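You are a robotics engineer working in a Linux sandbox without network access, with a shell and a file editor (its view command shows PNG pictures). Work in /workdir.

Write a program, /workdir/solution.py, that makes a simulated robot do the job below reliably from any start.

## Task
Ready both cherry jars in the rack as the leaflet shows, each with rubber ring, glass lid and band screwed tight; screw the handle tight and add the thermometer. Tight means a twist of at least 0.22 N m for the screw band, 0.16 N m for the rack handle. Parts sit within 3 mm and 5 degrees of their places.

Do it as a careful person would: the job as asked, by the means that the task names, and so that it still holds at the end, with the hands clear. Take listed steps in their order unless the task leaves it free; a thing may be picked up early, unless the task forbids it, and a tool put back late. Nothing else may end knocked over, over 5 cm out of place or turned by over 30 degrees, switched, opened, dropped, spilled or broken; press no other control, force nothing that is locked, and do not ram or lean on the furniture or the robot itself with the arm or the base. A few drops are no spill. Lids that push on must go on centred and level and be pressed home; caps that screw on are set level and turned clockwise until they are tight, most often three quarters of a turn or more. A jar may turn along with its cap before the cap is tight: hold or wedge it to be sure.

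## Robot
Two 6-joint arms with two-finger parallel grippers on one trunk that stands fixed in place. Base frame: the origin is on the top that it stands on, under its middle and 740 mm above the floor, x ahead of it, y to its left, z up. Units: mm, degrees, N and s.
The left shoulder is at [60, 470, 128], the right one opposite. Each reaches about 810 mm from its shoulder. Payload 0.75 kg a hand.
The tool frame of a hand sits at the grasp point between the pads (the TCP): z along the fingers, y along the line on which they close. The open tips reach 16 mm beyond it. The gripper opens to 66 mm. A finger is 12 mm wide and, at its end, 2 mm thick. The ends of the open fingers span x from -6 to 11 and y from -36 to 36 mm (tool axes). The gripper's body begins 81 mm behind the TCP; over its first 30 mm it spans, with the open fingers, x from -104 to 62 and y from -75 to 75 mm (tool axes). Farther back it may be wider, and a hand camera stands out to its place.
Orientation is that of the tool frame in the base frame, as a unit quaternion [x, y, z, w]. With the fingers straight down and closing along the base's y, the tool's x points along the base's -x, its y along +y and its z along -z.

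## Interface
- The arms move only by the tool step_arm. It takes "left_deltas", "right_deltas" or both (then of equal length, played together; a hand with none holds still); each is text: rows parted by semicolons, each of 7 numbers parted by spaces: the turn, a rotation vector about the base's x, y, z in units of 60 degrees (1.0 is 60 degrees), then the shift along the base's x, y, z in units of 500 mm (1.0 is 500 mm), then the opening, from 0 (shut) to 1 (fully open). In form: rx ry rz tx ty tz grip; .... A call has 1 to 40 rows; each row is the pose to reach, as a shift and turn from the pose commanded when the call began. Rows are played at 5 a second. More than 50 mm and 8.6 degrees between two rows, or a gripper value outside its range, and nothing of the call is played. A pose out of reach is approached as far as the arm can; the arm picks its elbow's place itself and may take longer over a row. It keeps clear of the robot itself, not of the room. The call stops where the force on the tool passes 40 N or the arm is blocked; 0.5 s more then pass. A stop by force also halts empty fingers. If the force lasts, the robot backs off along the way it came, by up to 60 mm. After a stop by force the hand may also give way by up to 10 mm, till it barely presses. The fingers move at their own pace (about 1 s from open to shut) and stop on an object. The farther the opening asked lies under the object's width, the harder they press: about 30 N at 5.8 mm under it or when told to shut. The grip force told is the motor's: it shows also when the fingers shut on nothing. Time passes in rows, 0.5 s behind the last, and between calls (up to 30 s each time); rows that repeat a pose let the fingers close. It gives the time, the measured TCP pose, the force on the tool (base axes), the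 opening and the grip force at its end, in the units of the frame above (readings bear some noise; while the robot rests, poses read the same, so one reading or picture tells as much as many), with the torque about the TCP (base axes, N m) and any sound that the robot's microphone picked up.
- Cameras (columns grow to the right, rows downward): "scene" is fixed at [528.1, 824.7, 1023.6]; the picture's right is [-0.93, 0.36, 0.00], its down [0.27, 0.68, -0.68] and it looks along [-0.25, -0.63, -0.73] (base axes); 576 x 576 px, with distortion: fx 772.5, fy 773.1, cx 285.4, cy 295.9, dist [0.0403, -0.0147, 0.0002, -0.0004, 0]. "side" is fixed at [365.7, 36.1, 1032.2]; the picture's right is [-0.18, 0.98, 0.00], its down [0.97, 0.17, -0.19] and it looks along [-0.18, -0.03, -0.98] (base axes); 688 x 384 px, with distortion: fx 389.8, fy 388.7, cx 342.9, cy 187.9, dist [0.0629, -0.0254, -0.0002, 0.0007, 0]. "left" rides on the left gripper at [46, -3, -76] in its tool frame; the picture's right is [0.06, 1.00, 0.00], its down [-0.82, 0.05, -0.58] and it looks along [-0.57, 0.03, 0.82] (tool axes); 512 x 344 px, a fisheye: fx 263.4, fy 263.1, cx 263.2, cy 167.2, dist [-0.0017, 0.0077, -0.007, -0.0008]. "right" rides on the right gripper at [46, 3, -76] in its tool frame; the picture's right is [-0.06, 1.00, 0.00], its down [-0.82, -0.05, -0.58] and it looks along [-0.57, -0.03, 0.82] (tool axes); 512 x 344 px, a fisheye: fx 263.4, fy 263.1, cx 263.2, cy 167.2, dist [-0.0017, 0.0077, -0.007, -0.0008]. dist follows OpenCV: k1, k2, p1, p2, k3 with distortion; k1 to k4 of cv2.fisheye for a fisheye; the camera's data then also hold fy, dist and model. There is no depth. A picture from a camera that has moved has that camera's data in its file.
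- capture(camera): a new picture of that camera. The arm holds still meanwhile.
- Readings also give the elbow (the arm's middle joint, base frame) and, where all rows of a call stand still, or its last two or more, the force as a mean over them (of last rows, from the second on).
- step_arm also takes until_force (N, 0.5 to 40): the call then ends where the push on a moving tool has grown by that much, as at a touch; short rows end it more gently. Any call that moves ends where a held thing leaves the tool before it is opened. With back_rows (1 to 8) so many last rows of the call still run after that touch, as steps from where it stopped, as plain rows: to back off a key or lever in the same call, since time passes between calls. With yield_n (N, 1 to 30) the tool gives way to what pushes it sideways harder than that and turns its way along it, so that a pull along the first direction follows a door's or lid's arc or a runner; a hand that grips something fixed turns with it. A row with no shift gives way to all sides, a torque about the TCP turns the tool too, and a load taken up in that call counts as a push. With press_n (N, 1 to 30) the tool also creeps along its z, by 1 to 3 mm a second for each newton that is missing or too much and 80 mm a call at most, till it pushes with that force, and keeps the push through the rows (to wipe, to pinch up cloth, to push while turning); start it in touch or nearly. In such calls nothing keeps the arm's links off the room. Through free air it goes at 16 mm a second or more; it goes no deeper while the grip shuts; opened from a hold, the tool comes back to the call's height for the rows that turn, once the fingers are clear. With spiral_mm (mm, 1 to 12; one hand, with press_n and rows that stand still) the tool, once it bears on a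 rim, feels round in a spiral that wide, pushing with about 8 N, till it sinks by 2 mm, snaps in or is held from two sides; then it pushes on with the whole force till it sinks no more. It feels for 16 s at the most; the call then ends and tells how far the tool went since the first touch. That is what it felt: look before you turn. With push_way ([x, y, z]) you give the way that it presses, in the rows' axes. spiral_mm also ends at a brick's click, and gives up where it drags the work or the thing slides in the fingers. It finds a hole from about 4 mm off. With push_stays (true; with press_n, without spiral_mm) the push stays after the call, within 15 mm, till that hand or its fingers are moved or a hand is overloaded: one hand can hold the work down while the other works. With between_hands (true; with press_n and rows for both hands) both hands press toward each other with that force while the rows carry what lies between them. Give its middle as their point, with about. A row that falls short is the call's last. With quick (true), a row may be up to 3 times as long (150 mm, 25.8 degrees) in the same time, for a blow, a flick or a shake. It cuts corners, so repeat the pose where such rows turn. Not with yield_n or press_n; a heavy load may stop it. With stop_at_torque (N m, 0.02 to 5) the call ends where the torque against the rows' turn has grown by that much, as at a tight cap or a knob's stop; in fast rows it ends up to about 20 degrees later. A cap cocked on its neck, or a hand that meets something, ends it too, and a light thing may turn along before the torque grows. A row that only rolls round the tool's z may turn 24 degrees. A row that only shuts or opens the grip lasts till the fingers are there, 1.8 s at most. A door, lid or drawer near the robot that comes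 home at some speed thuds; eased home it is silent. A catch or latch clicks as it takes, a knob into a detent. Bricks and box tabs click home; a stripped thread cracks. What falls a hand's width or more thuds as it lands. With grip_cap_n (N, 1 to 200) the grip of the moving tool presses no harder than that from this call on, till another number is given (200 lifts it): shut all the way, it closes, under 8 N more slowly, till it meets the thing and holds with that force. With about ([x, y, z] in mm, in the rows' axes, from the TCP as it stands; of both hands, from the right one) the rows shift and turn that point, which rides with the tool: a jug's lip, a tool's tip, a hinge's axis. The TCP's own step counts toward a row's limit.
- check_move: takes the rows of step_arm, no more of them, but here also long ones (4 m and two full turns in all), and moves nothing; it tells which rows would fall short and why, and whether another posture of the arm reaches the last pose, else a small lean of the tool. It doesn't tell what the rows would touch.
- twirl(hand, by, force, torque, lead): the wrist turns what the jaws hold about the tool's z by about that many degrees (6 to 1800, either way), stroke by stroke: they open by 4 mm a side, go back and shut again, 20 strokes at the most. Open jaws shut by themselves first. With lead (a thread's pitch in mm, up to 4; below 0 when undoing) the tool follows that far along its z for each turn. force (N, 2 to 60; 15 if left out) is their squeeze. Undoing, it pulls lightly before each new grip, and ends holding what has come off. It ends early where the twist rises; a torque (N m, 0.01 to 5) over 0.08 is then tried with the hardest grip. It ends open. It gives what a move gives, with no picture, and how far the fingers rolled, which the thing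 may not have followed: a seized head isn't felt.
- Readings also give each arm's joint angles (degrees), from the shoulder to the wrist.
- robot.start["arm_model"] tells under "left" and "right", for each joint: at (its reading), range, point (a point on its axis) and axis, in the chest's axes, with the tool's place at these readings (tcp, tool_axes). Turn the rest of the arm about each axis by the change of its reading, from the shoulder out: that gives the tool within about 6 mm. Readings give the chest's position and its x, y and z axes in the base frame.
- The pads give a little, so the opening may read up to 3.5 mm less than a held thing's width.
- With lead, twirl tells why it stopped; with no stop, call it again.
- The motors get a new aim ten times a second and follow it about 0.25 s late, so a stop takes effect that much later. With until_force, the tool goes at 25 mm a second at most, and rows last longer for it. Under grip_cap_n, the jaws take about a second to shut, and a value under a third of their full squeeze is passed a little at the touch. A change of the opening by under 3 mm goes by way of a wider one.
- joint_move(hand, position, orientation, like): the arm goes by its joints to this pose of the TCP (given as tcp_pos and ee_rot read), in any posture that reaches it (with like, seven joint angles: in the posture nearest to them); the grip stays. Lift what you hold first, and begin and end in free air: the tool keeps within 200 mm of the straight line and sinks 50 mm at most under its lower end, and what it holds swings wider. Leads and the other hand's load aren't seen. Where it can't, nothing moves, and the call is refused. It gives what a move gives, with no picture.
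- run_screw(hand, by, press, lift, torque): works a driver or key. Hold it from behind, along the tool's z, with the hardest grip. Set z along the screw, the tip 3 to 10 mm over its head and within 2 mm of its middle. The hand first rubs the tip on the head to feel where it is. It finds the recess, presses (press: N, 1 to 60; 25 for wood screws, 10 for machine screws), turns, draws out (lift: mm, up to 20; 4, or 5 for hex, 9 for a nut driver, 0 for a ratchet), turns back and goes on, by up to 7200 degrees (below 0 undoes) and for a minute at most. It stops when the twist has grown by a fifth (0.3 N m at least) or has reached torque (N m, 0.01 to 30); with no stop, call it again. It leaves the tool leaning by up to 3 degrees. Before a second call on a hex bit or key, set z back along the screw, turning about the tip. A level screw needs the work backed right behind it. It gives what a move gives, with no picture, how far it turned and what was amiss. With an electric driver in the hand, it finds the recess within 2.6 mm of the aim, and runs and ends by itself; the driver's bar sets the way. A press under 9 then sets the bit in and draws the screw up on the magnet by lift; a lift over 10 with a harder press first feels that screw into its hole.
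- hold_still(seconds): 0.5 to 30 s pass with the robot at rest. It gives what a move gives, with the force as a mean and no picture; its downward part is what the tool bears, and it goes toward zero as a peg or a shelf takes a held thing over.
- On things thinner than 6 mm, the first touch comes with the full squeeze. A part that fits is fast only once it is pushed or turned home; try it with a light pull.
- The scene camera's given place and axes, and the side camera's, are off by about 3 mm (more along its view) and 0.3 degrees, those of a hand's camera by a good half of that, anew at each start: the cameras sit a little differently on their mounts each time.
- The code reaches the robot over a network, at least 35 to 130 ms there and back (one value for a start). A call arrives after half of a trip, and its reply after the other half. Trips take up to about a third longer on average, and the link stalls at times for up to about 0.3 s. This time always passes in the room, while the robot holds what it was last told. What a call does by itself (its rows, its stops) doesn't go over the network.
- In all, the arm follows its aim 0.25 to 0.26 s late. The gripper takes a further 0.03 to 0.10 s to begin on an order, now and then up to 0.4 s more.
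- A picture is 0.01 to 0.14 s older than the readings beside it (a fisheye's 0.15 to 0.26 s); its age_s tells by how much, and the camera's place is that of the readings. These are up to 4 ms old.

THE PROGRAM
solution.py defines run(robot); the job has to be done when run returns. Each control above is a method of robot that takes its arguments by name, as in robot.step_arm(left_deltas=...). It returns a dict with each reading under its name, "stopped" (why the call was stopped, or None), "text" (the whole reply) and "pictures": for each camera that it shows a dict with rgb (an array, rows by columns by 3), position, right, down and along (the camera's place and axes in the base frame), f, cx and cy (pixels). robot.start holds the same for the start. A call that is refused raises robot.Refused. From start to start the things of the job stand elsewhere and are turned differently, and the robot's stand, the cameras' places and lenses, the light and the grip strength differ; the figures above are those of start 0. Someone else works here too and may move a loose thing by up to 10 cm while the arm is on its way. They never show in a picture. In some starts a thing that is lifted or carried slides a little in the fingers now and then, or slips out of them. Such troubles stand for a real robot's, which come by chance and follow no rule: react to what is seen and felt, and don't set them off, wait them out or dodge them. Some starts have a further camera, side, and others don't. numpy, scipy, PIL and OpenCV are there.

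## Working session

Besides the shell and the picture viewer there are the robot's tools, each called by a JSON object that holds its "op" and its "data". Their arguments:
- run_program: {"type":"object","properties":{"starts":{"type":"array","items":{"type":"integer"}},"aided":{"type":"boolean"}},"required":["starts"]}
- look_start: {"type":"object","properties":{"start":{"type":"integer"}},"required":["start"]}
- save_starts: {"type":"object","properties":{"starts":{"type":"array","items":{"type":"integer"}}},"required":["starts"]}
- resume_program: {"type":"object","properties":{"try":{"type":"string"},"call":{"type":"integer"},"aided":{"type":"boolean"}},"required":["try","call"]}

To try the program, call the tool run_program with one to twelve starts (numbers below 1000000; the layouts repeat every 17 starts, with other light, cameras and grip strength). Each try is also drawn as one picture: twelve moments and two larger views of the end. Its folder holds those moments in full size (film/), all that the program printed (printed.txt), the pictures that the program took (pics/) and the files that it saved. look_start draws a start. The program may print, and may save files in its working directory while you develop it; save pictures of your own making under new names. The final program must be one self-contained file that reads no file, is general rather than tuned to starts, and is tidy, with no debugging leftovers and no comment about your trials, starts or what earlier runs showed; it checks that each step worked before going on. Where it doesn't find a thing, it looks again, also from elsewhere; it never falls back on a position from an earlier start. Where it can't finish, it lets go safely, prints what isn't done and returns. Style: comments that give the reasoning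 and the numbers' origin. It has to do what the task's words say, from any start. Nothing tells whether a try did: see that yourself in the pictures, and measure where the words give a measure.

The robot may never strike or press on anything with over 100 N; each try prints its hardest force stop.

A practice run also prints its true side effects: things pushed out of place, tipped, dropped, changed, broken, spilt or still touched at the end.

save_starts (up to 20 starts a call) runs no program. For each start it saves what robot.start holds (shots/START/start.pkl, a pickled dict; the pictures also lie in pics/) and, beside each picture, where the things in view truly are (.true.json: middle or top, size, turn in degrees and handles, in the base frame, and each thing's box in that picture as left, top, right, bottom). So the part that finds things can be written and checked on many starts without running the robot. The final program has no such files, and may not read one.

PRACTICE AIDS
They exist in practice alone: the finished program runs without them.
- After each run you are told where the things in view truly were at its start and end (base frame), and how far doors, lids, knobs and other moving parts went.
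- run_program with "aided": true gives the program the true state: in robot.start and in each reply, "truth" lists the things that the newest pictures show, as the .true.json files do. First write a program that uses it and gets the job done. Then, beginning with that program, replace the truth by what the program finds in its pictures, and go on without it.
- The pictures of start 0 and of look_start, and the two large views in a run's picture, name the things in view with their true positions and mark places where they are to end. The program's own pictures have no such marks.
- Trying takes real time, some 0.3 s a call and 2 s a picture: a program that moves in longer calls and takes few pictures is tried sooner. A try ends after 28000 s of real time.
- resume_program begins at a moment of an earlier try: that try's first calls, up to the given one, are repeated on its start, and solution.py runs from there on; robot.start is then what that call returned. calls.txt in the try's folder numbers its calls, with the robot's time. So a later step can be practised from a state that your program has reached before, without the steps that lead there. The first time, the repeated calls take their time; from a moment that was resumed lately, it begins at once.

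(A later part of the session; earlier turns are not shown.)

View /workdir/v/a.png

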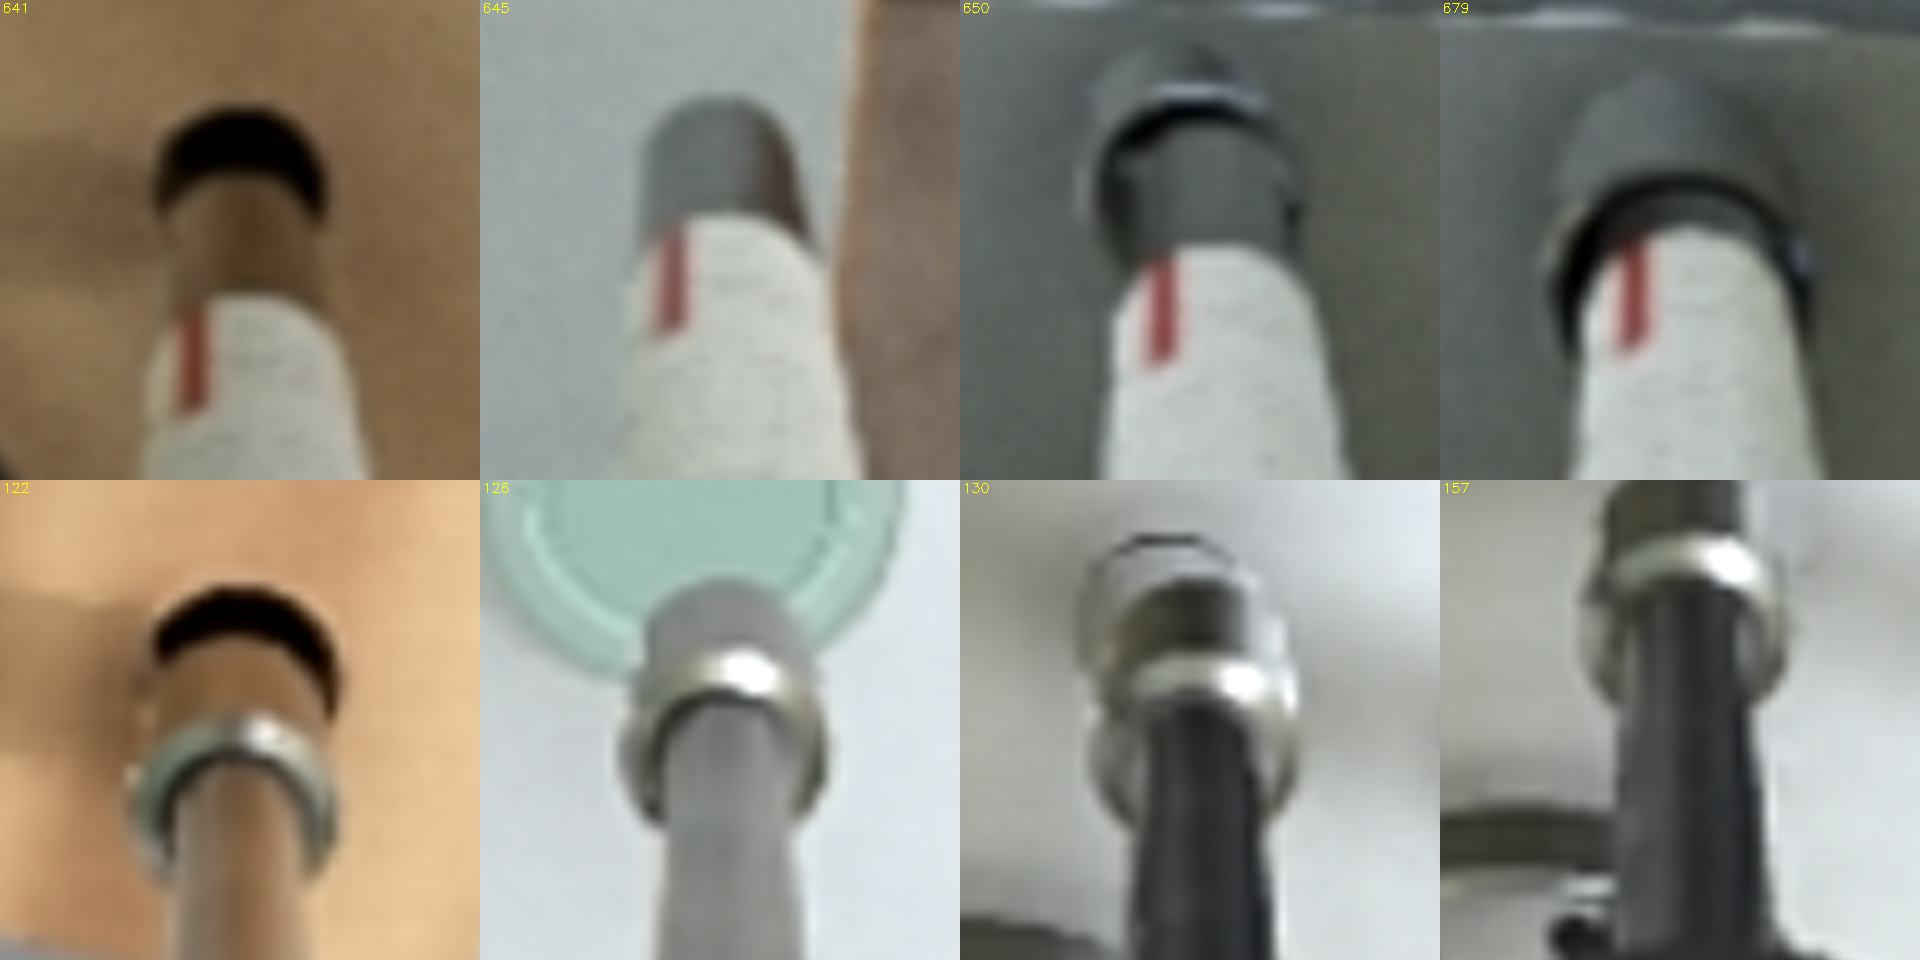

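```bash
cd /workdir && ls && wc -l src/*.py && cat src/a_head.py src/b_arm.py
```

```text
__pycache__
dev
pics
runs
shots
solution.py
src
src_old_1420
src_old_1730
start0
v
   102 src/a_head.py
   292 src/b_arm.py
   124 src/c_view.py
   107 src/d_calib.py
    44 src/dev_log.py
   193 src/e_parts.py
   153 src/f_plan.py
   230 src/g_place.py
   356 src/h_job.py
    69 src/x1.py
    42 src/x10.py
    29 src/x2.py
    24 src/x2b.py
    50 src/x3.py
    50 src/x4.py
    58 src/x5.py
    30 src/x6.py
    27 src/x7.py
    39 src/x8.py
    25 src/x9.py
    19 src/z_devrun.py
  2063 total
"""Load the boiler rack as its leaflet shows.

Leaflet order: both jars into the cups, a rubber ring on each, a glass lid on each, a band
screwed onto each, the handle screwed onto the stud, the thermometer into its tube.

The parts fit with about 1 mm of play while the arms' readings are several degrees off. So
each arm first calibrates itself on the drain holes of the empty rack. After that, every part
and its place are measured in the picture of the hand that joins them, where the remaining
errors of the arm cancel.

Units: mm, radians, N and s; base frame unless a comment says otherwise. Sizes of parts and
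fingers were measured in hand camera pictures.
"""
from collections import namedtuple

import cv2
import numpy as np
from scipy.ndimage import map_coordinates
from scipy.spatial.transform import Rotation

DEG = np.pi / 180
UP = np.array([0.0, 0.0, 1.0])


class Trouble(Exception):
    """A step did not work out."""


# ---------------------------------------------------------------- geometry

def spin(vector):
    """Rotation matrix of a rotation vector."""
    return cv2.Rodrigues(np.asarray(vector, float))[0]


def turn_of(matrix):
    """Rotation vector of a rotation matrix."""
    return Rotation.from_matrix(matrix).as_rotvec()


def nearest_rotation(matrix):
    u, _, vt = np.linalg.svd(matrix)
    return u @ vt


def unit(v):
    return v / np.linalg.norm(v, axis=-1, keepdims=True)


def wrap(angle):
    return (angle + np.pi) % (2 * np.pi) - np.pi


def bearing(v):
    return np.arctan2(v[1], v[0])


def flat(angle):
    """Level unit vector with this bearing."""
    return np.array([np.cos(angle), np.sin(angle), 0.0])


def at_height(p, z):
    return np.array([p[0], p[1], z], float)


def apart(a, b):
    """Distance in plan."""
    return float(np.hypot(a[0] - b[0], a[1] - b[1]))


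def angle_between(a, b):
    return float(np.arctan2(np.linalg.norm(np.cross(a, b)), np.dot(a, b)))


def swing(a, b):
    """Smallest rotation that takes the unit vector a to b."""
    normal = np.cross(a, b)
    return spin(normal / max(np.linalg.norm(normal), 1e-9) * angle_between(a, b))


def pointing(heading, lean=0.0, bank=0.0):
    """Tool axes with the fingers down, the camera looking toward `heading`, and the
    fingertips tipped that way by `lean` and to the left by `bank`."""
    c, s = np.cos(lean), np.sin(lean)
    return spin(UP * heading) @ spin([bank, 0, 0]) @ np.array([[-c, 0, s], [0, 1, 0], [-s, 0, -c]])


def heading_of(axes):
    return bearing(axes[:, 1]) - np.pi / 2


def lean_of(axes):
    return np.arcsin(axes[:, 2] @ flat(heading_of(axes)))


def eased(rows):
    """Shares of the way done after each row, setting off and ending gently."""
    count = int(1.4 * rows) + 1
    t = np.arange(1, count + 1) / count
    return t - 0.4 * np.sin(2 * np.pi * t) / (2 * np.pi)


# ---------------------------------------------------------------- arms

JOINTS = [0, 1, 3, 4, 5, 6]   # of the seven readings, the third is no joint
LOADED = [1, 2, 4]            # shoulder, elbow and wrist bear the arm's weight
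FULL_OPEN = 66.0
TIP = 16.0                    # the fingertips reach this far beyond the TCP
STRETCHED = 606.0             # shoulder to wrist, two links of equal length
REACH = 590.0                 # the arm gets unruly beyond this
ROLL_LIMIT = 158 * DEG        # forearm and wrist roll 175 degrees; keep some for corrections
# From commands against readings in free air: a joint starts to move only once its command
# leads it by its play, which grows with its load, and its load drags it off the command.
PLAY = np.array([0.16, 0.5, 0.48, 0.14, 0.2, 0.18]) * DEG
PLAY_PER_NM = np.array([0, 0.1, 0, 0, 0, 0]) * DEG
DRAG_PER_NM = np.array([0, 0.22, 0.1, 0, 0.5, 0]) * DEG
# Joint errors that are not worth a move: each is about 0.3 mm at the fingertips.
NEGLIGIBLE = np.array([0.03, 0.05, 0.04, 0.08, 0.07, 0.3]) * DEG
# Friction alone reads as up to 5 N upward while the hand sinks; more means that it bears on something.
BEARING = 7.0
# Spread of an arm's 15 unknown errors: the zeros of six joints, the sag of shoulder, elbow
# and wrist per N m, the shift (mm) and turn of the camera on its mount.
ERROR_SPREAD = np.r_[np.array([2, 2, 2, 5, 3, 3, 0.1, 0.15, 0.4]) * DEG, [2.5] * 3, [0.2 * DEG] * 3]


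class Arm:
    """One arm: where it truly is, and how to get it to a pose in spite of friction."""

    def __init__(self, robot, side):
        self.robot, self.side = robot, side
        start = robot.start
        model = start["arm_model"][side]
        chest = np.array(start["chest position"])
        self.zero = np.array(model["at"])[JOINTS] * DEG
        self.axes0 = unit(np.array(model["axis"], float)[JOINTS])
        self.points0 = np.array(model["point"])[JOINTS] + chest
        self.tcp0 = np.array(model["tcp"]) + chest
        self.tool0 = nearest_rotation(np.array(model["tool_axes"]).T)
        self.shoulder = self.points0[1]
        self.hand_length = np.linalg.norm(self.tcp0 - self.points0[4])
        self.sign = 1 if self.shoulder[1] > 0 else -1
        # The camera's mount as the task gives it; calibration finds how it sits today.
        picture = start["pictures"][side]
        given = np.array([picture["right"], picture["down"], picture["along"]]).T
        self.mount = np.array([46.5, -2.8 * self.sign, -76.2])
        self.mount_axes = nearest_rotation(self.tool0.T @ given)
        self.errors = np.zeros(15)
        self.lead = np.zeros(6)     # where each command stands in its joint's play, -1 to 1
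        self.asked_opening = FULL_OPEN
        self.load = None            # the part in the fingers, in the tool frame
        self.origin = None          # that part where it was taken, and the tool's axes there
        self.holding = False        # whether the fingers are round a jar's body
        self.read(start)

    def chain(self, q):
        """TCP, tool axes, joint axes and points on them, at these joint angles."""
        turn, shift, axes, points = np.eye(3), np.zeros(3), [], []
        for axis, point, angle in zip(self.axes0, self.points0, q - self.zero):
            axes.append(turn @ axis)
            points.append(turn @ point + shift)
            step = spin(axis * angle)
            shift = shift + turn @ (point - step @ point)
            turn = turn @ step
        return turn @ self.tcp0 + shift, turn @ self.tool0, np.array(axes), np.array(points)

    def miss(self, q, p, axes):
        """How far the pose (p, axes) lies from the one at q, and the Jacobian there."""
        p0, axes0, joint_axes, points = self.chain(q)
        jacobian = np.vstack([np.cross(joint_axes, p0 - points).T, joint_axes.T])
        return np.r_[p - p0, turn_of(axes @ axes0.T)], jacobian

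    def read(self, reply):
        """Take over a reply. Joint angles and TCP pose are both rounded, so merge them."""
        side = self.side
        q = np.array(reply[side + "_joint angles"])[JOINTS] * DEG
        error, jacobian = self.miss(q, np.array(reply[side + "_tcp_pos"]),
                                    Rotation.from_quat(reply[side + "_ee_rot"]).as_matrix())
        weight = 1 / np.array([0.1] * 3 + [0.06 * DEG] * 3)
        self.q = q + np.linalg.lstsq(np.vstack([jacobian * weight[:, None], np.eye(6) / (0.04 * DEG)]),
                                     np.r_[error * weight, np.zeros(6)], rcond=None)[0]
        self.opening = reply[side + "_opening"]
        self.force = np.array(reply[side + "_contact_force"])
        self.torque = np.array(reply[side + "_wrist_torque"])

    def weights(self, q):
        """The arm's weight on shoulder, elbow and wrist (N m), from rough masses (kg) at
        elbow, wrist and hand. The fitted factors that go with it make up for their errors."""
        _, _, axes, points = self.chain(q)
        places, masses = points[[2, 4, 5]], np.array([0.7, 0.5, 0.65])
        result = np.zeros(6)
        for k, joint in enumerate(LOADED):
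            result[joint] = axes[joint] @ np.cross(masses[k:] @ (places[k:] - points[joint]), -0.00981 * UP)
        return result

    def bend(self, q, errors):
        """True joint angles less the read ones: wrong zeros, and sag under the arm's weight."""
        result = errors[:6].copy()
        result[LOADED] += errors[6:9] * self.weights(q)[LOADED]
        return result

    def play_at(self, q):
        return PLAY + PLAY_PER_NM * abs(self.weights(q))

    def command(self, q, lead):
        """The joint angles to ask for, so that the arm stands at q with this lead."""
        return q + lead * self.play_at(q) - DRAG_PER_NM * self.weights(q)

    def pose(self, q=None, errors=None):
        """True TCP and tool axes."""
        q = self.q if q is None else q
        return self.chain(q + self.bend(q, self.errors if errors is None else errors))[:2]

    def camera(self, q=None, errors=None):
        """True place and axes of the hand camera."""
        errors = self.errors if errors is None else errors
        p, axes = self.pose(q, errors)
        return p + axes @ (self.mount + errors[9:12]), axes @ self.mount_axes @ spin(errors[12:])

    def roll_for(self, p, axes):
        """Wrist roll that this pose needs; none when the camera looks away from the shoulder."""
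        return wrap(heading_of(axes) - bearing(p - self.shoulder))

    def ceiling(self, p, axes):
        """Greatest height that the TCP reaches over p with these axes."""
        wrist = p - self.hand_length * axes[:, 2]
        rise = np.sqrt(max(REACH ** 2 - apart(wrist, self.shoulder) ** 2, 0))
        return self.shoulder[2] + rise + self.hand_length * axes[2, 2]

    def forearm(self, p, axes):
        """The wrist's place and the forearm's direction (elbow up) for this pose."""
        to_wrist = p - self.hand_length * axes[:, 2] - self.shoulder
        slope = np.arcsin(unit(to_wrist)[2]) - np.arccos(min(np.linalg.norm(to_wrist) / STRETCHED, 1))
        return self.shoulder + to_wrist, np.cos(slope) * flat(bearing(to_wrist)) + np.sin(slope) * UP

    def reaches(self, p, axes):
        wrist, forearm = self.forearm(p, axes)
        # Nearer than 135 mm, the hand would stand on the arm's own foot.
        if np.linalg.norm(wrist - self.shoulder) > REACH + 0.5 or apart(wrist, self.shoulder) < 135:
            return False
        hinge = np.cross(forearm, axes[:, 2])
        rolls = angle_between(hinge, flat(bearing(wrist - self.shoulder) + np.pi / 2)), angle_between(hinge, axes[:, 1])
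        # The wrist bends 126 degrees at most, and must not come straight.
        return max(rolls) < ROLL_LIMIT and 18 * DEG < angle_between(forearm, axes[:, 2]) < 120 * DEG

    def joints_for(self, p, axes, near):
        """Joint readings, next to those `near`, at which the tool truly has this pose."""
        q = near.copy()
        for _ in range(40):
            error, jacobian = self.miss(q + self.bend(q, self.errors), p, axes)
            step = np.linalg.solve(jacobian, error)
            q += step * min(1, 0.4 / max(abs(step).max(), 1e-9))
            if abs(step).max() < 1e-4:
                return q
        raise Trouble("a pose is out of the %s arm's reach" % self.side)

    def call(self, rows, **options):
        """One step_arm call; rows are (rotation vector, shift) from the commanded pose."""
        grip = self.asked_opening / FULL_OPEN
        text = ";".join(" ".join("%.6f" % v for v in (*(turn / (60 * DEG)), *(shift / 500), grip))
                        for turn, shift in rows)
        reply = self.robot.step_arm(**{self.side + "_deltas": text}, **options)
        self.read(reply)
        if reply["stopped"]:
            self.lead = np.zeros(6)
            raise Trouble("the %s arm was stopped: %s" % (self.side, reply["stopped"]))

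    def send(self, commands):
        """Go through these joint commands, one a row; the first is the one that stands now."""
        poses = [self.chain(commands[0])[:2]]
        for a, b in zip(commands, commands[1:]):
            p, axes = self.chain(b)[:2]
            # A row may be 50 mm and 8.6 degrees long.
            size = max(np.linalg.norm(p - poses[-1][0]) / 46, np.linalg.norm(turn_of(axes @ poses[-1][1].T)) / (8 * DEG))
            poses += [self.chain(q)[:2] for q in np.linspace(a, b, int(size) + 2)[1:]]
        # Short calls keep each one's turn under half a circle, where it is unambiguous.
        for k in range(0, len(poses) - 1, 21):
            p0, axes0 = poses[k]
            self.call([(turn_of(axes @ axes0.T), p - p0) for p, axes in poses[k + 1:k + 22]])

    def play(self, path):
        """Run through these joint readings, one a row. Where a joint turns round, its
        command first jumps across the play, so that the tool keeps to the path."""
        begin, lead, expected, way = self.q, self.lead, self.q, np.zeros(6)
        commands = [self.command(begin, lead)]
        for q in path:
            moves = abs(q - expected) > NEGLIGIBLE
            way = np.where(moves, np.sign(q - expected), way)
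            lead = np.where(moves, way * np.maximum(1, way * lead), lead)
            expected = np.where(moves, q, expected)
            commands.append(self.command(expected, lead))
        self.send(commands)
        # A joint that has moved stands at the edge of its play; one that stuck needs more lead.
        moved = (way != 0) & (abs(self.q - begin) > 1.5 * NEGLIGIBLE)
        self.lead = np.where(moved, way, np.clip(lead + (expected - self.q) / self.play_at(self.q), -2.5, 2.5))

    def nudge(self, step, lead=None):
        """Add a small step to the joints' commands, and set their lead if one is given. The
        step is spread over rows, since a joint that breaks loose under a jolt overshoots."""
        begin, lead = self.q, self.lead if lead is None else lead
        self.send(np.linspace(self.command(begin, self.lead), self.command(begin + step, lead), 4))
        self.lead = np.clip(lead + (begin + step - self.q) / self.play_at(self.q), -2, 2)

    def follow(self, poses):
        """Run through these true poses, one a row."""
        path = [self.q]
        for p, axes in poses:
            path.append(self.joints_for(p, axes, path[-1]))
        self.play(path[1:])

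    def go(self, p, axes, pace=25.0):
        """Straight to a pose, about `pace` mm a row. It ends within some 2 mm."""
        p0, axes0 = self.pose()
        turn = turn_of(axes @ axes0.T)
        rows = max(np.linalg.norm(p - p0) / pace, np.linalg.norm(turn) / (6 * DEG))
        self.follow([(p0 + t * (p - p0), spin(t * turn) @ axes0) for t in eased(rows)])

    def where(self, point):
        """A point of the tool frame in the base frame."""
        p, axes = self.pose()
        return p + axes @ point

    def above(self, p, axes, point, height):
        """The pose from which `lower` arrives at (p, axes): a point of the tool stands higher,
        but the elbow is the same, so the hand is tipped outward by about 0.1 degrees a mm."""
        wrist = p - self.hand_length * axes[:, 2]
        hand, outward = p + axes @ point - wrist, unit(wrist - self.shoulder)
        arc = UP - outward * outward[2]
        tipped = swing(unit(hand), unit(hand + height * (UP - arc * hand[2] / (arc @ hand)))) @ axes
        return p + (axes - tipped) @ point + height * UP, tipped

    def raised(self, p, axes, by):
        """A pose that much higher: with the same axes, if the arm reaches that high with them."""
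        return (p + by * UP, axes) if p[2] + by < self.ceiling(p, axes) else self.above(p, axes, np.zeros(3), by)

    def rise(self, by, pace=12.0):
        self.go(*self.raised(*self.pose(), by), pace)

    def lower(self, point, goal, gate=0.0, slack=0.7):
        """Let a point of the tool down onto `goal` in short steps; False if it bears on something
        before that. The elbow moves in jerks, so it rests: the shoulder lets the hand down and the
        wrist steers it. At `gate` mm over the goal the point has to be within `slack` mm of the
        plumb line. Below that, what it has entered guides it."""
        patience = 30
        for _ in range(90):
            miss = goal - self.where(point)
            left, off = -miss[2], np.hypot(*miss[:2])
            dbg('   lower', -miss, self.force, self.lead)
            if left < 0.6:
                return True
            _, _, axes, points = self.chain(self.q)
            levers = np.cross(axes, self.where(point) - points).T
            fall, steer = np.zeros(6), np.zeros(6)
            fall[[1, 3, 4]] = np.linalg.solve(levers[:, [1, 3, 4]], -UP)
            if self.force[2] > BEARING and patience < 30:
                self.nudge(-2 * fall)
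                return False
            down = min(1.5 + 0.25 * abs(left - gate), 4, 0.75 * left + 0.4)
            if left > gate - 1 and off > 0.6 * slack:
                steer[3:5] = np.linalg.pinv(levers[:2, 3:5]) @ miss[:2] * min(0.7, 2 / off)
                if off > slack + 0.15 * max(left - gate - 3, 0) and patience > 0:
                    down, patience = 0, patience - 1
            step = down * fall + steer
            # A wrist joint that turns round has its play to cross: jump the first half of it.
            self.nudge(step, np.where((steer * self.lead < 0) & (step * self.lead < 0), 0, self.lead))
            patience = min(patience, 29)
        return False

    def grip(self, opening, **options):
        self.asked_opening = float(np.clip(opening, 0, FULL_OPEN))
        self.call([(np.zeros(3), np.zeros(3))] * 2, **options)

    def rest(self, rows=1):
        self.call([(np.zeros(3), np.zeros(3))] * rows)

    def twist(self, readings=1):
        """Clockwise torque that the fingers put on what they hold. One reading is 0.03 N m off."""
        torques = [self.torque]
        for _ in range(readings - 1):
            self.rest()
            torques.append(self.torque)
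        return -np.mean(torques, axis=0) @ self.chain(self.q)[1][:, 2]

    def wind(self, point, angle, pitch):
        """Turn the hand clockwise about the plumb line through a point of the tool, following a
        thread down. The step counts from where the hand is, so that no push builds up."""
        (p, axes), centre, turn = self.pose(), self.where(point), spin(-angle * UP)
        p = centre + turn @ (p - centre) - pitch * angle / (2 * np.pi) * UP
        self.nudge(self.joints_for(p, turn @ axes, self.q) - self.q)

    def look(self):
        # The picture is up to 0.26 s older than the readings, so come to rest first.
        self.rest(3)
        return View(self.robot.capture(camera=self.side)["pictures"][self.side], self)
```

```bash
cd /workdir && cat src/c_view.py src/d_calib.py src/e_parts.py
```

```text
# ---------------------------------------------------------------- pictures

# Colour mixes (R, G, B) in which a part stands out from the grey table and the wood.
CHANNELS = {"green": (-1, 1, 0), "orange": (1, -1.3, 0), "yellow": (0.5, 0.5, -1),
            "red": (1, -0.6, -0.4), "bright": (0.33, 0.34, 0.33)}


class View:
    """A picture of a hand camera, with the arm's state when it was taken."""

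    def __init__(self, picture, arm):
        self.arm, self.q = arm, arm.q.copy()
        self.opening = arm.opening
        self.focal = np.array([picture["f"], picture["fy"]])
        self.centre = np.array([picture["cx"], picture["cy"]])
        self.dist = np.array(picture["dist"])[:4]
        self.shape = picture["rgb"].shape[:2]
        self.channels = {}
        self.place()
        # The table is grey: scaling by it takes out the light's colour and strength.
        rgb = picture["rgb"].astype(np.float32)
        top = rgb.max(2)
        grey = self.clear & (top > 60) & (top - rgb.min(2) < 0.2 * top)
        self.rgb = rgb * (150 / np.median(rgb[grey], axis=0) if grey.sum() > 500 else 1)

    def place(self):
        """Set the camera's pose from the arm's calibration, and mask the fingers."""
        self.p, self.axes = self.arm.camera(self.q)
        self.tcp, self.tool = self.arm.pose(self.q)
        hidden = np.zeros(self.shape, np.uint8)
        # A finger's outline (tool frame; y from its pad outward), back to the picture's edge.
        outline = np.array([[19, 90, -24], [18, 20, -24], [9, 2, 15], [9, 0, 15], [-1, 0, 15],
                            [-14, 0, -60], [-14, 0, -110], [-14, 90, -110]], float)
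        outline = np.vstack([np.linspace(a, b, 6) for a, b in zip(outline, outline[1:])])
        for side in (-1, 1):
            points = (outline + [0, self.opening / 2, 0]) * [1, side, 1]
            cv2.fillPoly(hidden, [np.int32(np.round(self.project(self.tcp + points @ self.tool.T)))], 1)
        self.clear = cv2.dilate(hidden, np.ones((7, 7), np.uint8)) == 0

    def stretch(self, angle):
        """The fisheye's image radius per unit of angle from its axis."""
        k, square = self.dist, angle * angle
        return 1 + square * (k[0] + square * (k[1] + square * (k[2] + square * k[3])))

    def project(self, points, pose=None):
        p, axes = pose or (self.p, self.axes)
        v = (points - p) @ axes
        radius = np.hypot(v[..., 0], v[..., 1]) + 1e-9
        angle = np.minimum(np.arctan2(radius, v[..., 2]), 1.5)
        return v[..., :2] * (angle * self.stretch(angle) / radius)[..., None] * self.focal + self.centre

    def on_plane(self, pixels, z):
        """Where the rays of these pixels meet the level plane at height z."""
        xy = (pixels - self.centre) / self.focal
        radius = np.linalg.norm(xy, axis=-1) + 1e-9
        angle = radius
        for _ in range(5):
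            angle = radius / self.stretch(angle)
        rays = np.concatenate([xy * (np.sin(angle) / radius)[..., None], np.cos(angle)[..., None]], -1) @ self.axes.T
        return self.p + rays * ((z - self.p[2]) / np.minimum(rays[..., 2], -1e-3))[..., None]

    def channel(self, name):
        if name not in self.channels:
            self.channels[name] = cv2.GaussianBlur(np.float32(self.rgb @ CHANNELS[name]), (0, 0), 0.8)
        return self.channels[name]

    def sample(self, name, pixels):
        return map_coordinates(self.channel(name), [pixels[..., 1], pixels[..., 0]], order=1, mode="nearest")

    def shows(self, pixels, fingers=False):
        """Which of these pixels lie in the picture, and beside the fingers unless those are meant."""
        height, width = self.shape
        u, v = np.round(pixels[..., 0]).astype(int), np.round(pixels[..., 1]).astype(int)
        inside = (u > 2) & (u < width - 3) & (v > 2) & (v < height - 3)
        return inside if fingers else inside & self.clear[np.clip(v, 0, height - 1), np.clip(u, 0, width - 1)]

    def edges(self, name, pixels, normals, window, sign):
        """Steepest fall (sign 1), rise (-1) or either (0) of a channel within `window` pixels
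        along each normal: its offset, and its slope per pixel (0 where there is none)."""
        steps = np.arange(-window - 0.5, window + 0.75, 0.5)
        profile = self.sample(name, pixels[:, None] + steps[:, None] * normals[:, None])
        slope = profile[:, :-2] - profile[:, 2:]
        slope = slope * sign if sign else abs(slope)
        k = np.clip(slope.argmax(1), 1, slope.shape[1] - 2)
        before, peak, after = (slope[np.arange(len(k)), k + i] for i in (-1, 0, 1))
        offset = steps[k + 1] + 0.25 * (before - after) / np.minimum(before - 2 * peak + after, -1e-6)
        real = (peak >= before) & (peak >= after)
        return np.where(real, offset, 0), np.where(real, peak, 0)

    def across(self, points, tangents):
        """Pixels of points on a line, and the line's normals in the picture."""
        pixels = self.project(points)
        along = unit(self.project(points + 0.1 * tangents) - pixels)
        return pixels, np.stack([along[:, 1], -along[:, 0]], 1)

    def dark_spots(self):
        """Middles of the small, round, dark spots."""
        grey = self.channel("bright")
        around = cv2.morphologyEx(grey, cv2.MORPH_CLOSE, cv2.getStructuringElement(cv2.MORPH_ELLIPSE, (19, 19)))
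        darkness = 1 - (grey + 4) / (around + 4)
        _, labels, stats, middles = cv2.connectedComponentsWithStats(np.uint8(darkness > 0.33))
        spots = []
        for label, (x, y, w, h, area) in enumerate(stats):
            corners = np.array([[x, y], [x + w, y + h], [x + w, y], [x, y + h]])
            if 4 <= area <= 260 and area > 0.58 * w * h and max(w, h) <= 2.3 * min(w, h) and self.shows(corners).all():
                box = np.s_[y - 2:y + h + 2, x - 2:x + w + 2]
                weight = np.clip(darkness[box] - 0.15, 0, None) * cv2.dilate(np.uint8(labels[box] == label), None)
                weight = np.minimum(weight, 0.8 * weight.max())
                spots.append([(weight * grid).sum() / weight.sum() for grid in np.mgrid[box][::-1]])
        return np.array(spots).reshape(-1, 2)


def solve_robustly(residuals, x, prior, spread, rounds=3):
    """Gauss-Newton with a Gaussian prior. Residuals come in standard deviations; large ones
    count little (Cauchy weights). Gives the solution and its covariance."""
    for _ in range(rounds):
        r = residuals(x)
        jacobian = np.stack([(residuals(x + step) - r) / 1e-4 for step in np.diag(spread * 1e-4)], 1)
        weight = 1 / (1 + (r / 2) ** 2)
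        normal = jacobian.T @ (jacobian * weight[:, None]) + np.eye(len(x))
        x = x - spread * np.linalg.solve(normal, jacobian.T @ (weight * r) + (x - prior) / spread)
    return x, np.linalg.inv(normal) * np.outer(spread, spread)


# ---------------------------------------------------------------- rack and calibration

# The rack's own frame: x along it, the origin under the stud.
RACK_FLOOR = 8.0
CUP_SPACING = 66.0
# Seven drain holes in each cup: one in the middle and six on a circle.
HOLES = np.array([[side * CUP_SPACING, 0, RACK_FLOOR] + radius * flat(k * 60 * DEG)
                  for side in (1, -1) for k, radius in enumerate([0] + [18.15] * 6)])


def on_rack(rack, points):
    """Points of the rack's frame in the base frame; rack is (x, y, bearing)."""
    return np.asarray(points, float) @ spin(UP * rack[2]).T + at_height(rack, 0)


def holes_near(view, rack, reach):
    """Match the view's dark spots to holes that lie within `reach` mm of where `rack` puts them:
    (holes' numbers, their pixels, their common offset), or None."""
    pixels = view.dark_spots()
    offsets = (view.on_plane(pixels, RACK_FLOOR)[:, None] - on_rack(rack, HOLES))[..., :2] @ [1, 1j]
    best = max(offsets[abs(offsets) < reach], key=lambda offset: np.exp(-abs(offsets - offset) ** 2 / 4).sum(), default=None)
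    if best is None:
        return None
    spots, numbers = np.nonzero(abs(offsets - best) < 2.5)
    mean = offsets[spots, numbers].mean()
    return (numbers, pixels[spots], np.array([mean.real, mean.imag, 0])) if len(spots) >= 5 else None


def match_holes(view, known=None):
    """Find the rack by its holes, wherever it stands: (rack, holes' numbers, their pixels).
    Both ends look alike: the rack is taken to point the same way as the `known` one."""
    pixels = view.dark_spots()
    spots = view.on_plane(pixels, RACK_FLOOR)[:, :2] @ [1, 1j]
    model = HOLES[:, :2] @ [1, 1j]
    best, found = 7.5, None   # more than one cup's worth of holes
    # Try each pair of spots as the cups' middles; an uncalibrated camera misjudges size by 15 %.
    for i, j in zip(*np.nonzero(np.triu(abs(abs(spots[:, None] - spots) / (2 * CUP_SPACING) - 1) < 0.15))):
        scale = (spots[i] - spots[j]) / (2 * CUP_SPACING)
        if known is not None and np.cos(np.angle(scale) - known[2]) < 0:
            scale = -scale
        middle = (spots[i] + spots[j]) / 2
        gaps = abs((middle + scale * model)[:, None] - spots)
        score = np.exp(-(gaps.min(1) / 3.5) ** 2).sum()
        if score > best:
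            numbers = np.nonzero(gaps.min(1) < 4)[0]
            best = score
            found = np.array([middle.real, middle.imag, np.angle(scale)]), numbers, pixels[gaps.argmin(1)[numbers]]
    return found


def finger_lines():
    """Points and tangents (tool frame) on three edges of each fully open finger."""
    half = FULL_OPEN / 2
    lines = [((-2, half, 10), (-8.6, half, -28), 16), ((6.5, half, 15), (1.5, half, 15), 5),
             ((9.7, half + 3.8, 11), (15.4, half + 16.7, -17.8), 16)]
    points = [np.linspace(a, b, n) * [1, side, 1] for a, b, n in lines for side in (1, -1)]
    return np.vstack(points), np.vstack([np.tile(unit(p[-1] - p[0]), (len(p), 1)) for p in points])


def fit_mount(arm, views):
    """How the camera is shifted on its mount, from the outline of the open fingers."""
    points, tangents = finger_lines()
    for window in (12, 6, 3, 2):
        seen = []
        for view in views:
            view.place()
            world = view.tcp + points @ view.tool.T
            pixels, normals = view.across(world, tangents @ view.tool.T)
            offset, slope = view.edges("bright", pixels, normals, window, 0)
            keep = slope > 12
            seen.append((view, world[keep], (pixels + offset[:, None] * normals)[keep], normals[keep]))
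        now = arm.errors[9:12].copy()

        def residuals(shift):
            return np.hstack([((view.project(world - view.tool @ (shift - now)) - pixels) * normals).sum(1)
                              for view, world, pixels, normals in seen]) / (0.2 * window)

        arm.errors[9:12] = solve_robustly(residuals, now, np.zeros(3), ERROR_SPREAD[9:12])[0]
    return arm.errors[9:12].copy()


def calibrate(arms, mounts, sightings, rack):
    """Fit the arms' errors and the rack's place to all sightings of its holes.
    Gives the rack and the mean pixel error of each sighting."""
    prior = np.r_[np.hstack([np.r_[np.zeros(9), mounts.get(arm, np.zeros(3)), np.zeros(3)] for arm in arms]), rack]
    spread = np.r_[np.tile(np.r_[ERROR_SPREAD[:9], [0.4] * 3, ERROR_SPREAD[12:]], len(arms)), 50, 50, 0.3]
    known = {}

    def misses(x):
        holes = on_rack(x[-3:], HOLES)
        result = []
        for view, numbers, pixels in sightings:
            errors = x[15 * arms.index(view.arm):][:15]
            key = (id(view), errors.tobytes())
            if key not in known:
                known[key] = view.arm.camera(view.q, errors)
            result.append(view.project(holes[numbers], known[key]) - pixels)
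        return result

    x = np.r_[np.hstack([arm.errors for arm in arms]), rack]
    for noise in (10, 2, 0.4):
        x = solve_robustly(lambda y: np.vstack(misses(y)).ravel() / noise, x, prior, spread, 2)[0]
    for k, arm in enumerate(arms):
        arm.errors = x[15 * k:15 * k + 15]
    return x[-3:], [np.linalg.norm(m, axis=1).mean() for m in misses(x)]



# ---------------------------------------------------------------- parts

# A cylindrical wall of a part, between two heights over its foot. Going outward across its
# outline, the colour channel falls (sign 1) or rises (-1) by at least `step` a pixel.
Wall = namedtuple("Wall", "radius low high bore channel sign step")
# face, tint: on this circle (radius, height) the colour's (R, G, B, 1) times tint is positive.
# rest: height of the foot where the part waits. pinch: the point of the pads (tool frame) that
# takes the part at the height `waist`, where it is `width` wide; squeeze: with so many newtons.
# seat: height of the foot in the rack. entry: how far over that it first meets what it goes
# onto or into. drop: how far over it the part is let go. hole: radius that one sees through.
# stem: further walls that show how a long part hangs in the fingers.
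Kind = namedtuple("Kind", "name count radius height walls face tint rest pinch waist width squeeze seat entry drop hole stem",
                  defaults=[0] * 9 + [[]])

REDDISH = (1, -1.7, 0, 0)
ANY_COLOUR = (0, 0, 0, 1)
# The glass is too faint to measure, but the juice shows sharply through the neck's bore.
JAR = Kind("jar", 2, 29, 106, [Wall(14.9, 91.5, 106, True, "bright", -1, 12)], (4, 98), REDDISH,
           rest=0, pinch=(3.5, 0, 8), waist=91, width=46.6, squeeze=200, seat=8, entry=20, drop=0.5)
# The fingertips meet the jar's collar when the ring is 3 mm over it.
RING = Kind("rubber ring", 2, 23.8, 3, [Wall(23.85, 0, 3, False, "orange", 1, 6), Wall(19.05, 0, 3, True, "orange", -1, 6)],
            (21, 2), REDDISH, rest=16.5, pinch=(4, 0, 12.5), waist=1.5, width=47, squeeze=20, seat=104.5, entry=10, drop=3.5, hole=19)
LID = Kind("glass lid", 2, 23.5, 12.5, [Wall(23.5, 11, 11, False, "green", 1, 1.5)], (15, 12), (-1.05, 1, 0, 0),
           rest=0, pinch=(4, 0, 12), waist=7, width=46.8, squeeze=20, seat=108, entry=7, drop=1, hole=24)
# The band's sides mirror the table, so only its flat top is used.
BAND = Kind("screw band", 2, 26.7, 28.3, [Wall(26.5, 27.2, 27.2, False, "yellow", 1, 6), Wall(17.7, 28.3, 28.3, True, "yellow", -1, 6)],
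            (21.5, 28), (0, 0.8, -1, 0), rest=0, pinch=(1.5, 0, 7), waist=22, width=53.4, squeeze=200, seat=100.5, entry=20,
            drop=0.5, hole=17.7)
HANDLE = Kind("rack handle", 1, 15.5, 163, [Wall(15.45, 141, 161, False, "bright", -1, 8)], (8, 160), (-1, -1, -1, 270),
              rest=6, pinch=(1.5, 0, 4), waist=151, width=31, squeeze=200, seat=17, entry=8, drop=0,
              stem=[Wall(7.7, 0, 36, False, "bright", 0, 4)])
# The thermometer is taken deep in the fingers: a low hand reaches farther.
THERMOMETER = Kind("thermometer", 1, 7.7, 152, [Wall(7.7, 132, 151, False, "red", 1, 8)], (3, 150), REDDISH,
                   rest=6, pinch=(3, 0, -10), waist=142, width=15.4, squeeze=20, seat=8, entry=36, drop=1.5,
                   stem=[Wall(6, 0, 47, False, "bright", -1, 4), Wall(6.1, 47, 120, False, "bright", 1, 4)])
KINDS = JAR, RING, LID, BAND, HANDLE, THERMOMETER

# Marks on the rack: the dark mouth of the tube, the shaded side of the washer under the stud,
# and a jar with its ring on. Both of that jar's walls show through the lid as well.
TUBE = Kind("tube", 1, 9, 43.5, [Wall(6.75, 43.5, 43.5, True, "bright", -1, 10)], (3, 43.5), (-1, -1, -1, 200))
STUD = Kind("stud", 1, 9.2, 24, [Wall(9.2, 8, 11, False, "bright", -1, 4)], (3, 24), ANY_COLOUR)
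RINGED_JAR = JAR._replace(walls=[JAR.walls[0]._replace(step=6), Wall(23.7, 96.5, 99, False, "orange", 1, 2)], tint=ANY_COLOUR)

ROUND = np.array([flat(angle) for angle in np.arange(48) * 7.5 * DEG])


class Part:
    """A part's place: its foot and axis, and how much of its outline the pictures bore out."""

    def __init__(self, kind, foot, axis=UP, support=0.0):
        self.kind, self.foot, self.axis, self.support = kind, np.array(foot, float), axis, support

    def at(self, height):
        return self.foot + height * self.axis

    @property
    def top(self):
        return self.at(self.kind.height)

    @property
    def tilt(self):
        return angle_between(self.axis, UP)

    def into(self, p, axes):
        """The same part in the frame of a tool with this pose."""
        return Part(self.kind, (self.foot - p) @ axes, self.axis @ axes, self.support)

    def out_of(self, p, axes):
        return Part(self.kind, p + axes @ self.foot, axes @ self.axis, self.support)

    def hides(self, eye, points):
        """Which of these points the part hides from the eye, or nearly."""
        turn = swing(UP, self.axis)
        eye, rays = (eye - self.foot) @ turn, (points - eye) @ turn
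        cuts = eye + rays * (np.linspace(0, self.kind.height, 12)[:, None, None] - eye[2]) / rays[:, 2:]
        radii = np.hypot(cuts[..., 0], cuts[..., 1])
        return (radii.min(0) < self.kind.radius + 1.5) & (radii.max(0) > self.kind.hole - 1.5)


def outline(part, view, walls):
    """For each wall, points and tangents (part's frame) of the lines that bound it in this view."""
    eye = (view.p - part.foot) @ swing(UP, part.axis)
    distance = np.hypot(*eye[:2])
    for wall in walls:
        points = []
        for height, other in {(wall.high, wall.low), (wall.low, wall.high)}:
            rim = ROUND * wall.radius + height * UP
            if height == other:
                points.append(rim)
            elif wall.bore:   # the line of sight has to pass through the other rim as well
                beyond = eye + (rim - eye) * (other - eye[2]) / (height - eye[2])
                passes = np.hypot(beyond[:, 0], beyond[:, 1]) < wall.radius - 0.07 * abs(other - height)
                # Seen too much aslant, the lower rim drowns in reflections.
                points.append(rim[passes & ((other - height) * distance < 10.5 * (eye[2] - height))])
            elif height < other or wall not in part.kind.stem:
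                # The lower rim where the wall faces the eye, else the upper one.
                points.append(rim[(((eye - rim) * ROUND).sum(1) > 0) == (height < other)])
        points = np.vstack(points)
        tangents = np.cross(points, UP) / wall.radius
        if wall in part.kind.stem and distance > 2 * wall.radius:
            for side in (1, -1):
                flank = wall.radius * flat(bearing(eye) + side * np.arccos(wall.radius / distance))
                points = np.vstack([points, flank + np.linspace(wall.low, wall.high, 14)[1:-1, None] * UP])
                tangents = np.vstack([tangents, np.tile(-side * UP, (12, 1))])
        yield wall, points, tangents


def measure(guess, views, shift=(4, 4, 1.5), tilt=0.01 * DEG, walls=None, windows=(9, 4, 2, 2), behind=None):
    """Fit a part's outline to the edges in these views. `shift` (mm, at its top) and `tilt`
    tell how far the guess may be off; `windows` how many pixels to search, round by round.
    Edges `behind` a held part are left out."""
    kind = guess.kind
    spread = np.r_[shift, tilt, tilt]

    def moved(x):
        axis = spin(np.r_[x[3:], 0]) @ guess.axis
        return Part(kind, guess.top + x[:3] - kind.height * axis, axis)

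    def placed(part, points):
        return part.foot + points @ swing(UP, part.axis).T

    x = np.zeros(5)
    for window in windows:
        part, seen, expected = moved(x), [], 0
        for view in views:
            found = []
            for wall, points, tangents in outline(part, view, walls or kind.walls):
                world = placed(part, points)
                pixels, normals = view.across(world, placed(part, tangents) - part.foot)
                keep = view.shows(pixels) & ~(behind.hides(view.p, world) if behind else np.False_)
                offset, slope = view.edges(wall.channel, pixels, normals, window, wall.sign)
                expected += keep.sum()
                keep &= slope > wall.step
                found.append((points[keep], (pixels + offset[:, None] * normals)[keep], normals[keep]))
            seen.append((view, *(np.vstack(column) for column in zip(*found))))

        def misses(y):
            there = moved(y)
            return np.hstack([((view.project(placed(there, points)) - pixels) * normals).sum(1)
                              for view, points, pixels, normals in seen])

        # Neighbouring edge points share their errors, hence the generous half pixel.
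        x = solve_robustly(lambda y: misses(y) / (0.25 * window), x, np.zeros(5), spread, 2)[0]
    part = moved(x)
    # An outline that is mostly hidden proves little: ask for a third of a full circle.
    part.support = (abs(misses(x)) < 1).sum() / max(expected, 16 * len(views))
    return part


def has_colour(part, view):
    pixels = view.project(part.at(part.kind.face[1]) + part.kind.face[0] * ROUND @ swing(UP, part.axis).T)
    u, v = np.round(pixels[view.shows(pixels)]).astype(int).T
    return len(u) > 8 and np.median(view.rgb[v, u] @ part.kind.tint[:3]) + part.kind.tint[3] > 0


def spot(view, kind, area, rest=None):
    """The parts of this kind that the view shows in `area`, the clearest first."""
    found = [measure(guess, [view], windows=(4, 2, 2))
             for guess in scan(view, kind, kind.rest if rest is None else rest, area) if has_colour(guess, view)]
    return sorted((part for part in found if part.support > 0.6), key=lambda part: -part.support)


def across_ribs(view, ring):
    """Bearing at right angles to the two ribs that show through a waiting ring."""
    x, y = np.meshgrid(*[np.arange(-15.0, 15.5, 0.5)] * 2)
    gy, gx = np.gradient(view.sample("bright", view.project(ring.foot + np.dstack([x, y, np.full(x.shape, -1.0)]))))
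    return np.angle((((gx + 1j * gy) ** 2)[np.hypot(x, y) < 14]).sum()) / 2


def scan(view, kind, rest, area):
    """Places in `area` (x0, y0, x1, y1) where the view shows something like the outline of a
    part whose foot is at height `rest`: a Hough transform on the planes of its rims."""
    pitch = 1.5
    grid = np.stack(np.meshgrid(np.arange(area[0], area[2], pitch), np.arange(area[1], area[3], pitch)), -1)
    score = np.zeros(grid.shape[:2], np.float32)
    for wall in kind.walls:
        reach = int(wall.radius / pitch) + 4
        dx, dy = np.meshgrid(*[np.arange(-reach, reach + 1) * pitch] * 2)
        distance = np.hypot(dx, dy) + 1e-6
        circle = np.exp(-((distance - wall.radius) / 2) ** 2)
        for height in {wall.low, wall.high}:
            pixels = view.project(np.dstack([grid, np.full(grid.shape[:2], rest + height)]))
            plan = cv2.remap(view.channel(wall.channel), np.float32(pixels), None, cv2.INTER_LINEAR)
            gy, gx = np.gradient(plan)
            weight = -wall.sign * view.shows(pixels) / (np.hypot(gx, gy) + wall.step)
            for gradient, way in ((gx, dx), (gy, dy)):
                score += cv2.filter2D(np.float32(gradient * weight), -1, np.float32(circle * way / distance / circle.sum()),
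                                      borderType=cv2.BORDER_CONSTANT) / len(kind.walls)
    peaks = np.argwhere((score > 0.2) & (score == cv2.dilate(score, np.ones((15, 15), np.uint8))))
    peaks = sorted(peaks, key=lambda peak: -score[tuple(peak)])[:12]
    return [Part(kind, at_height(grid[tuple(peak)], rest)) for peak in peaks]
```

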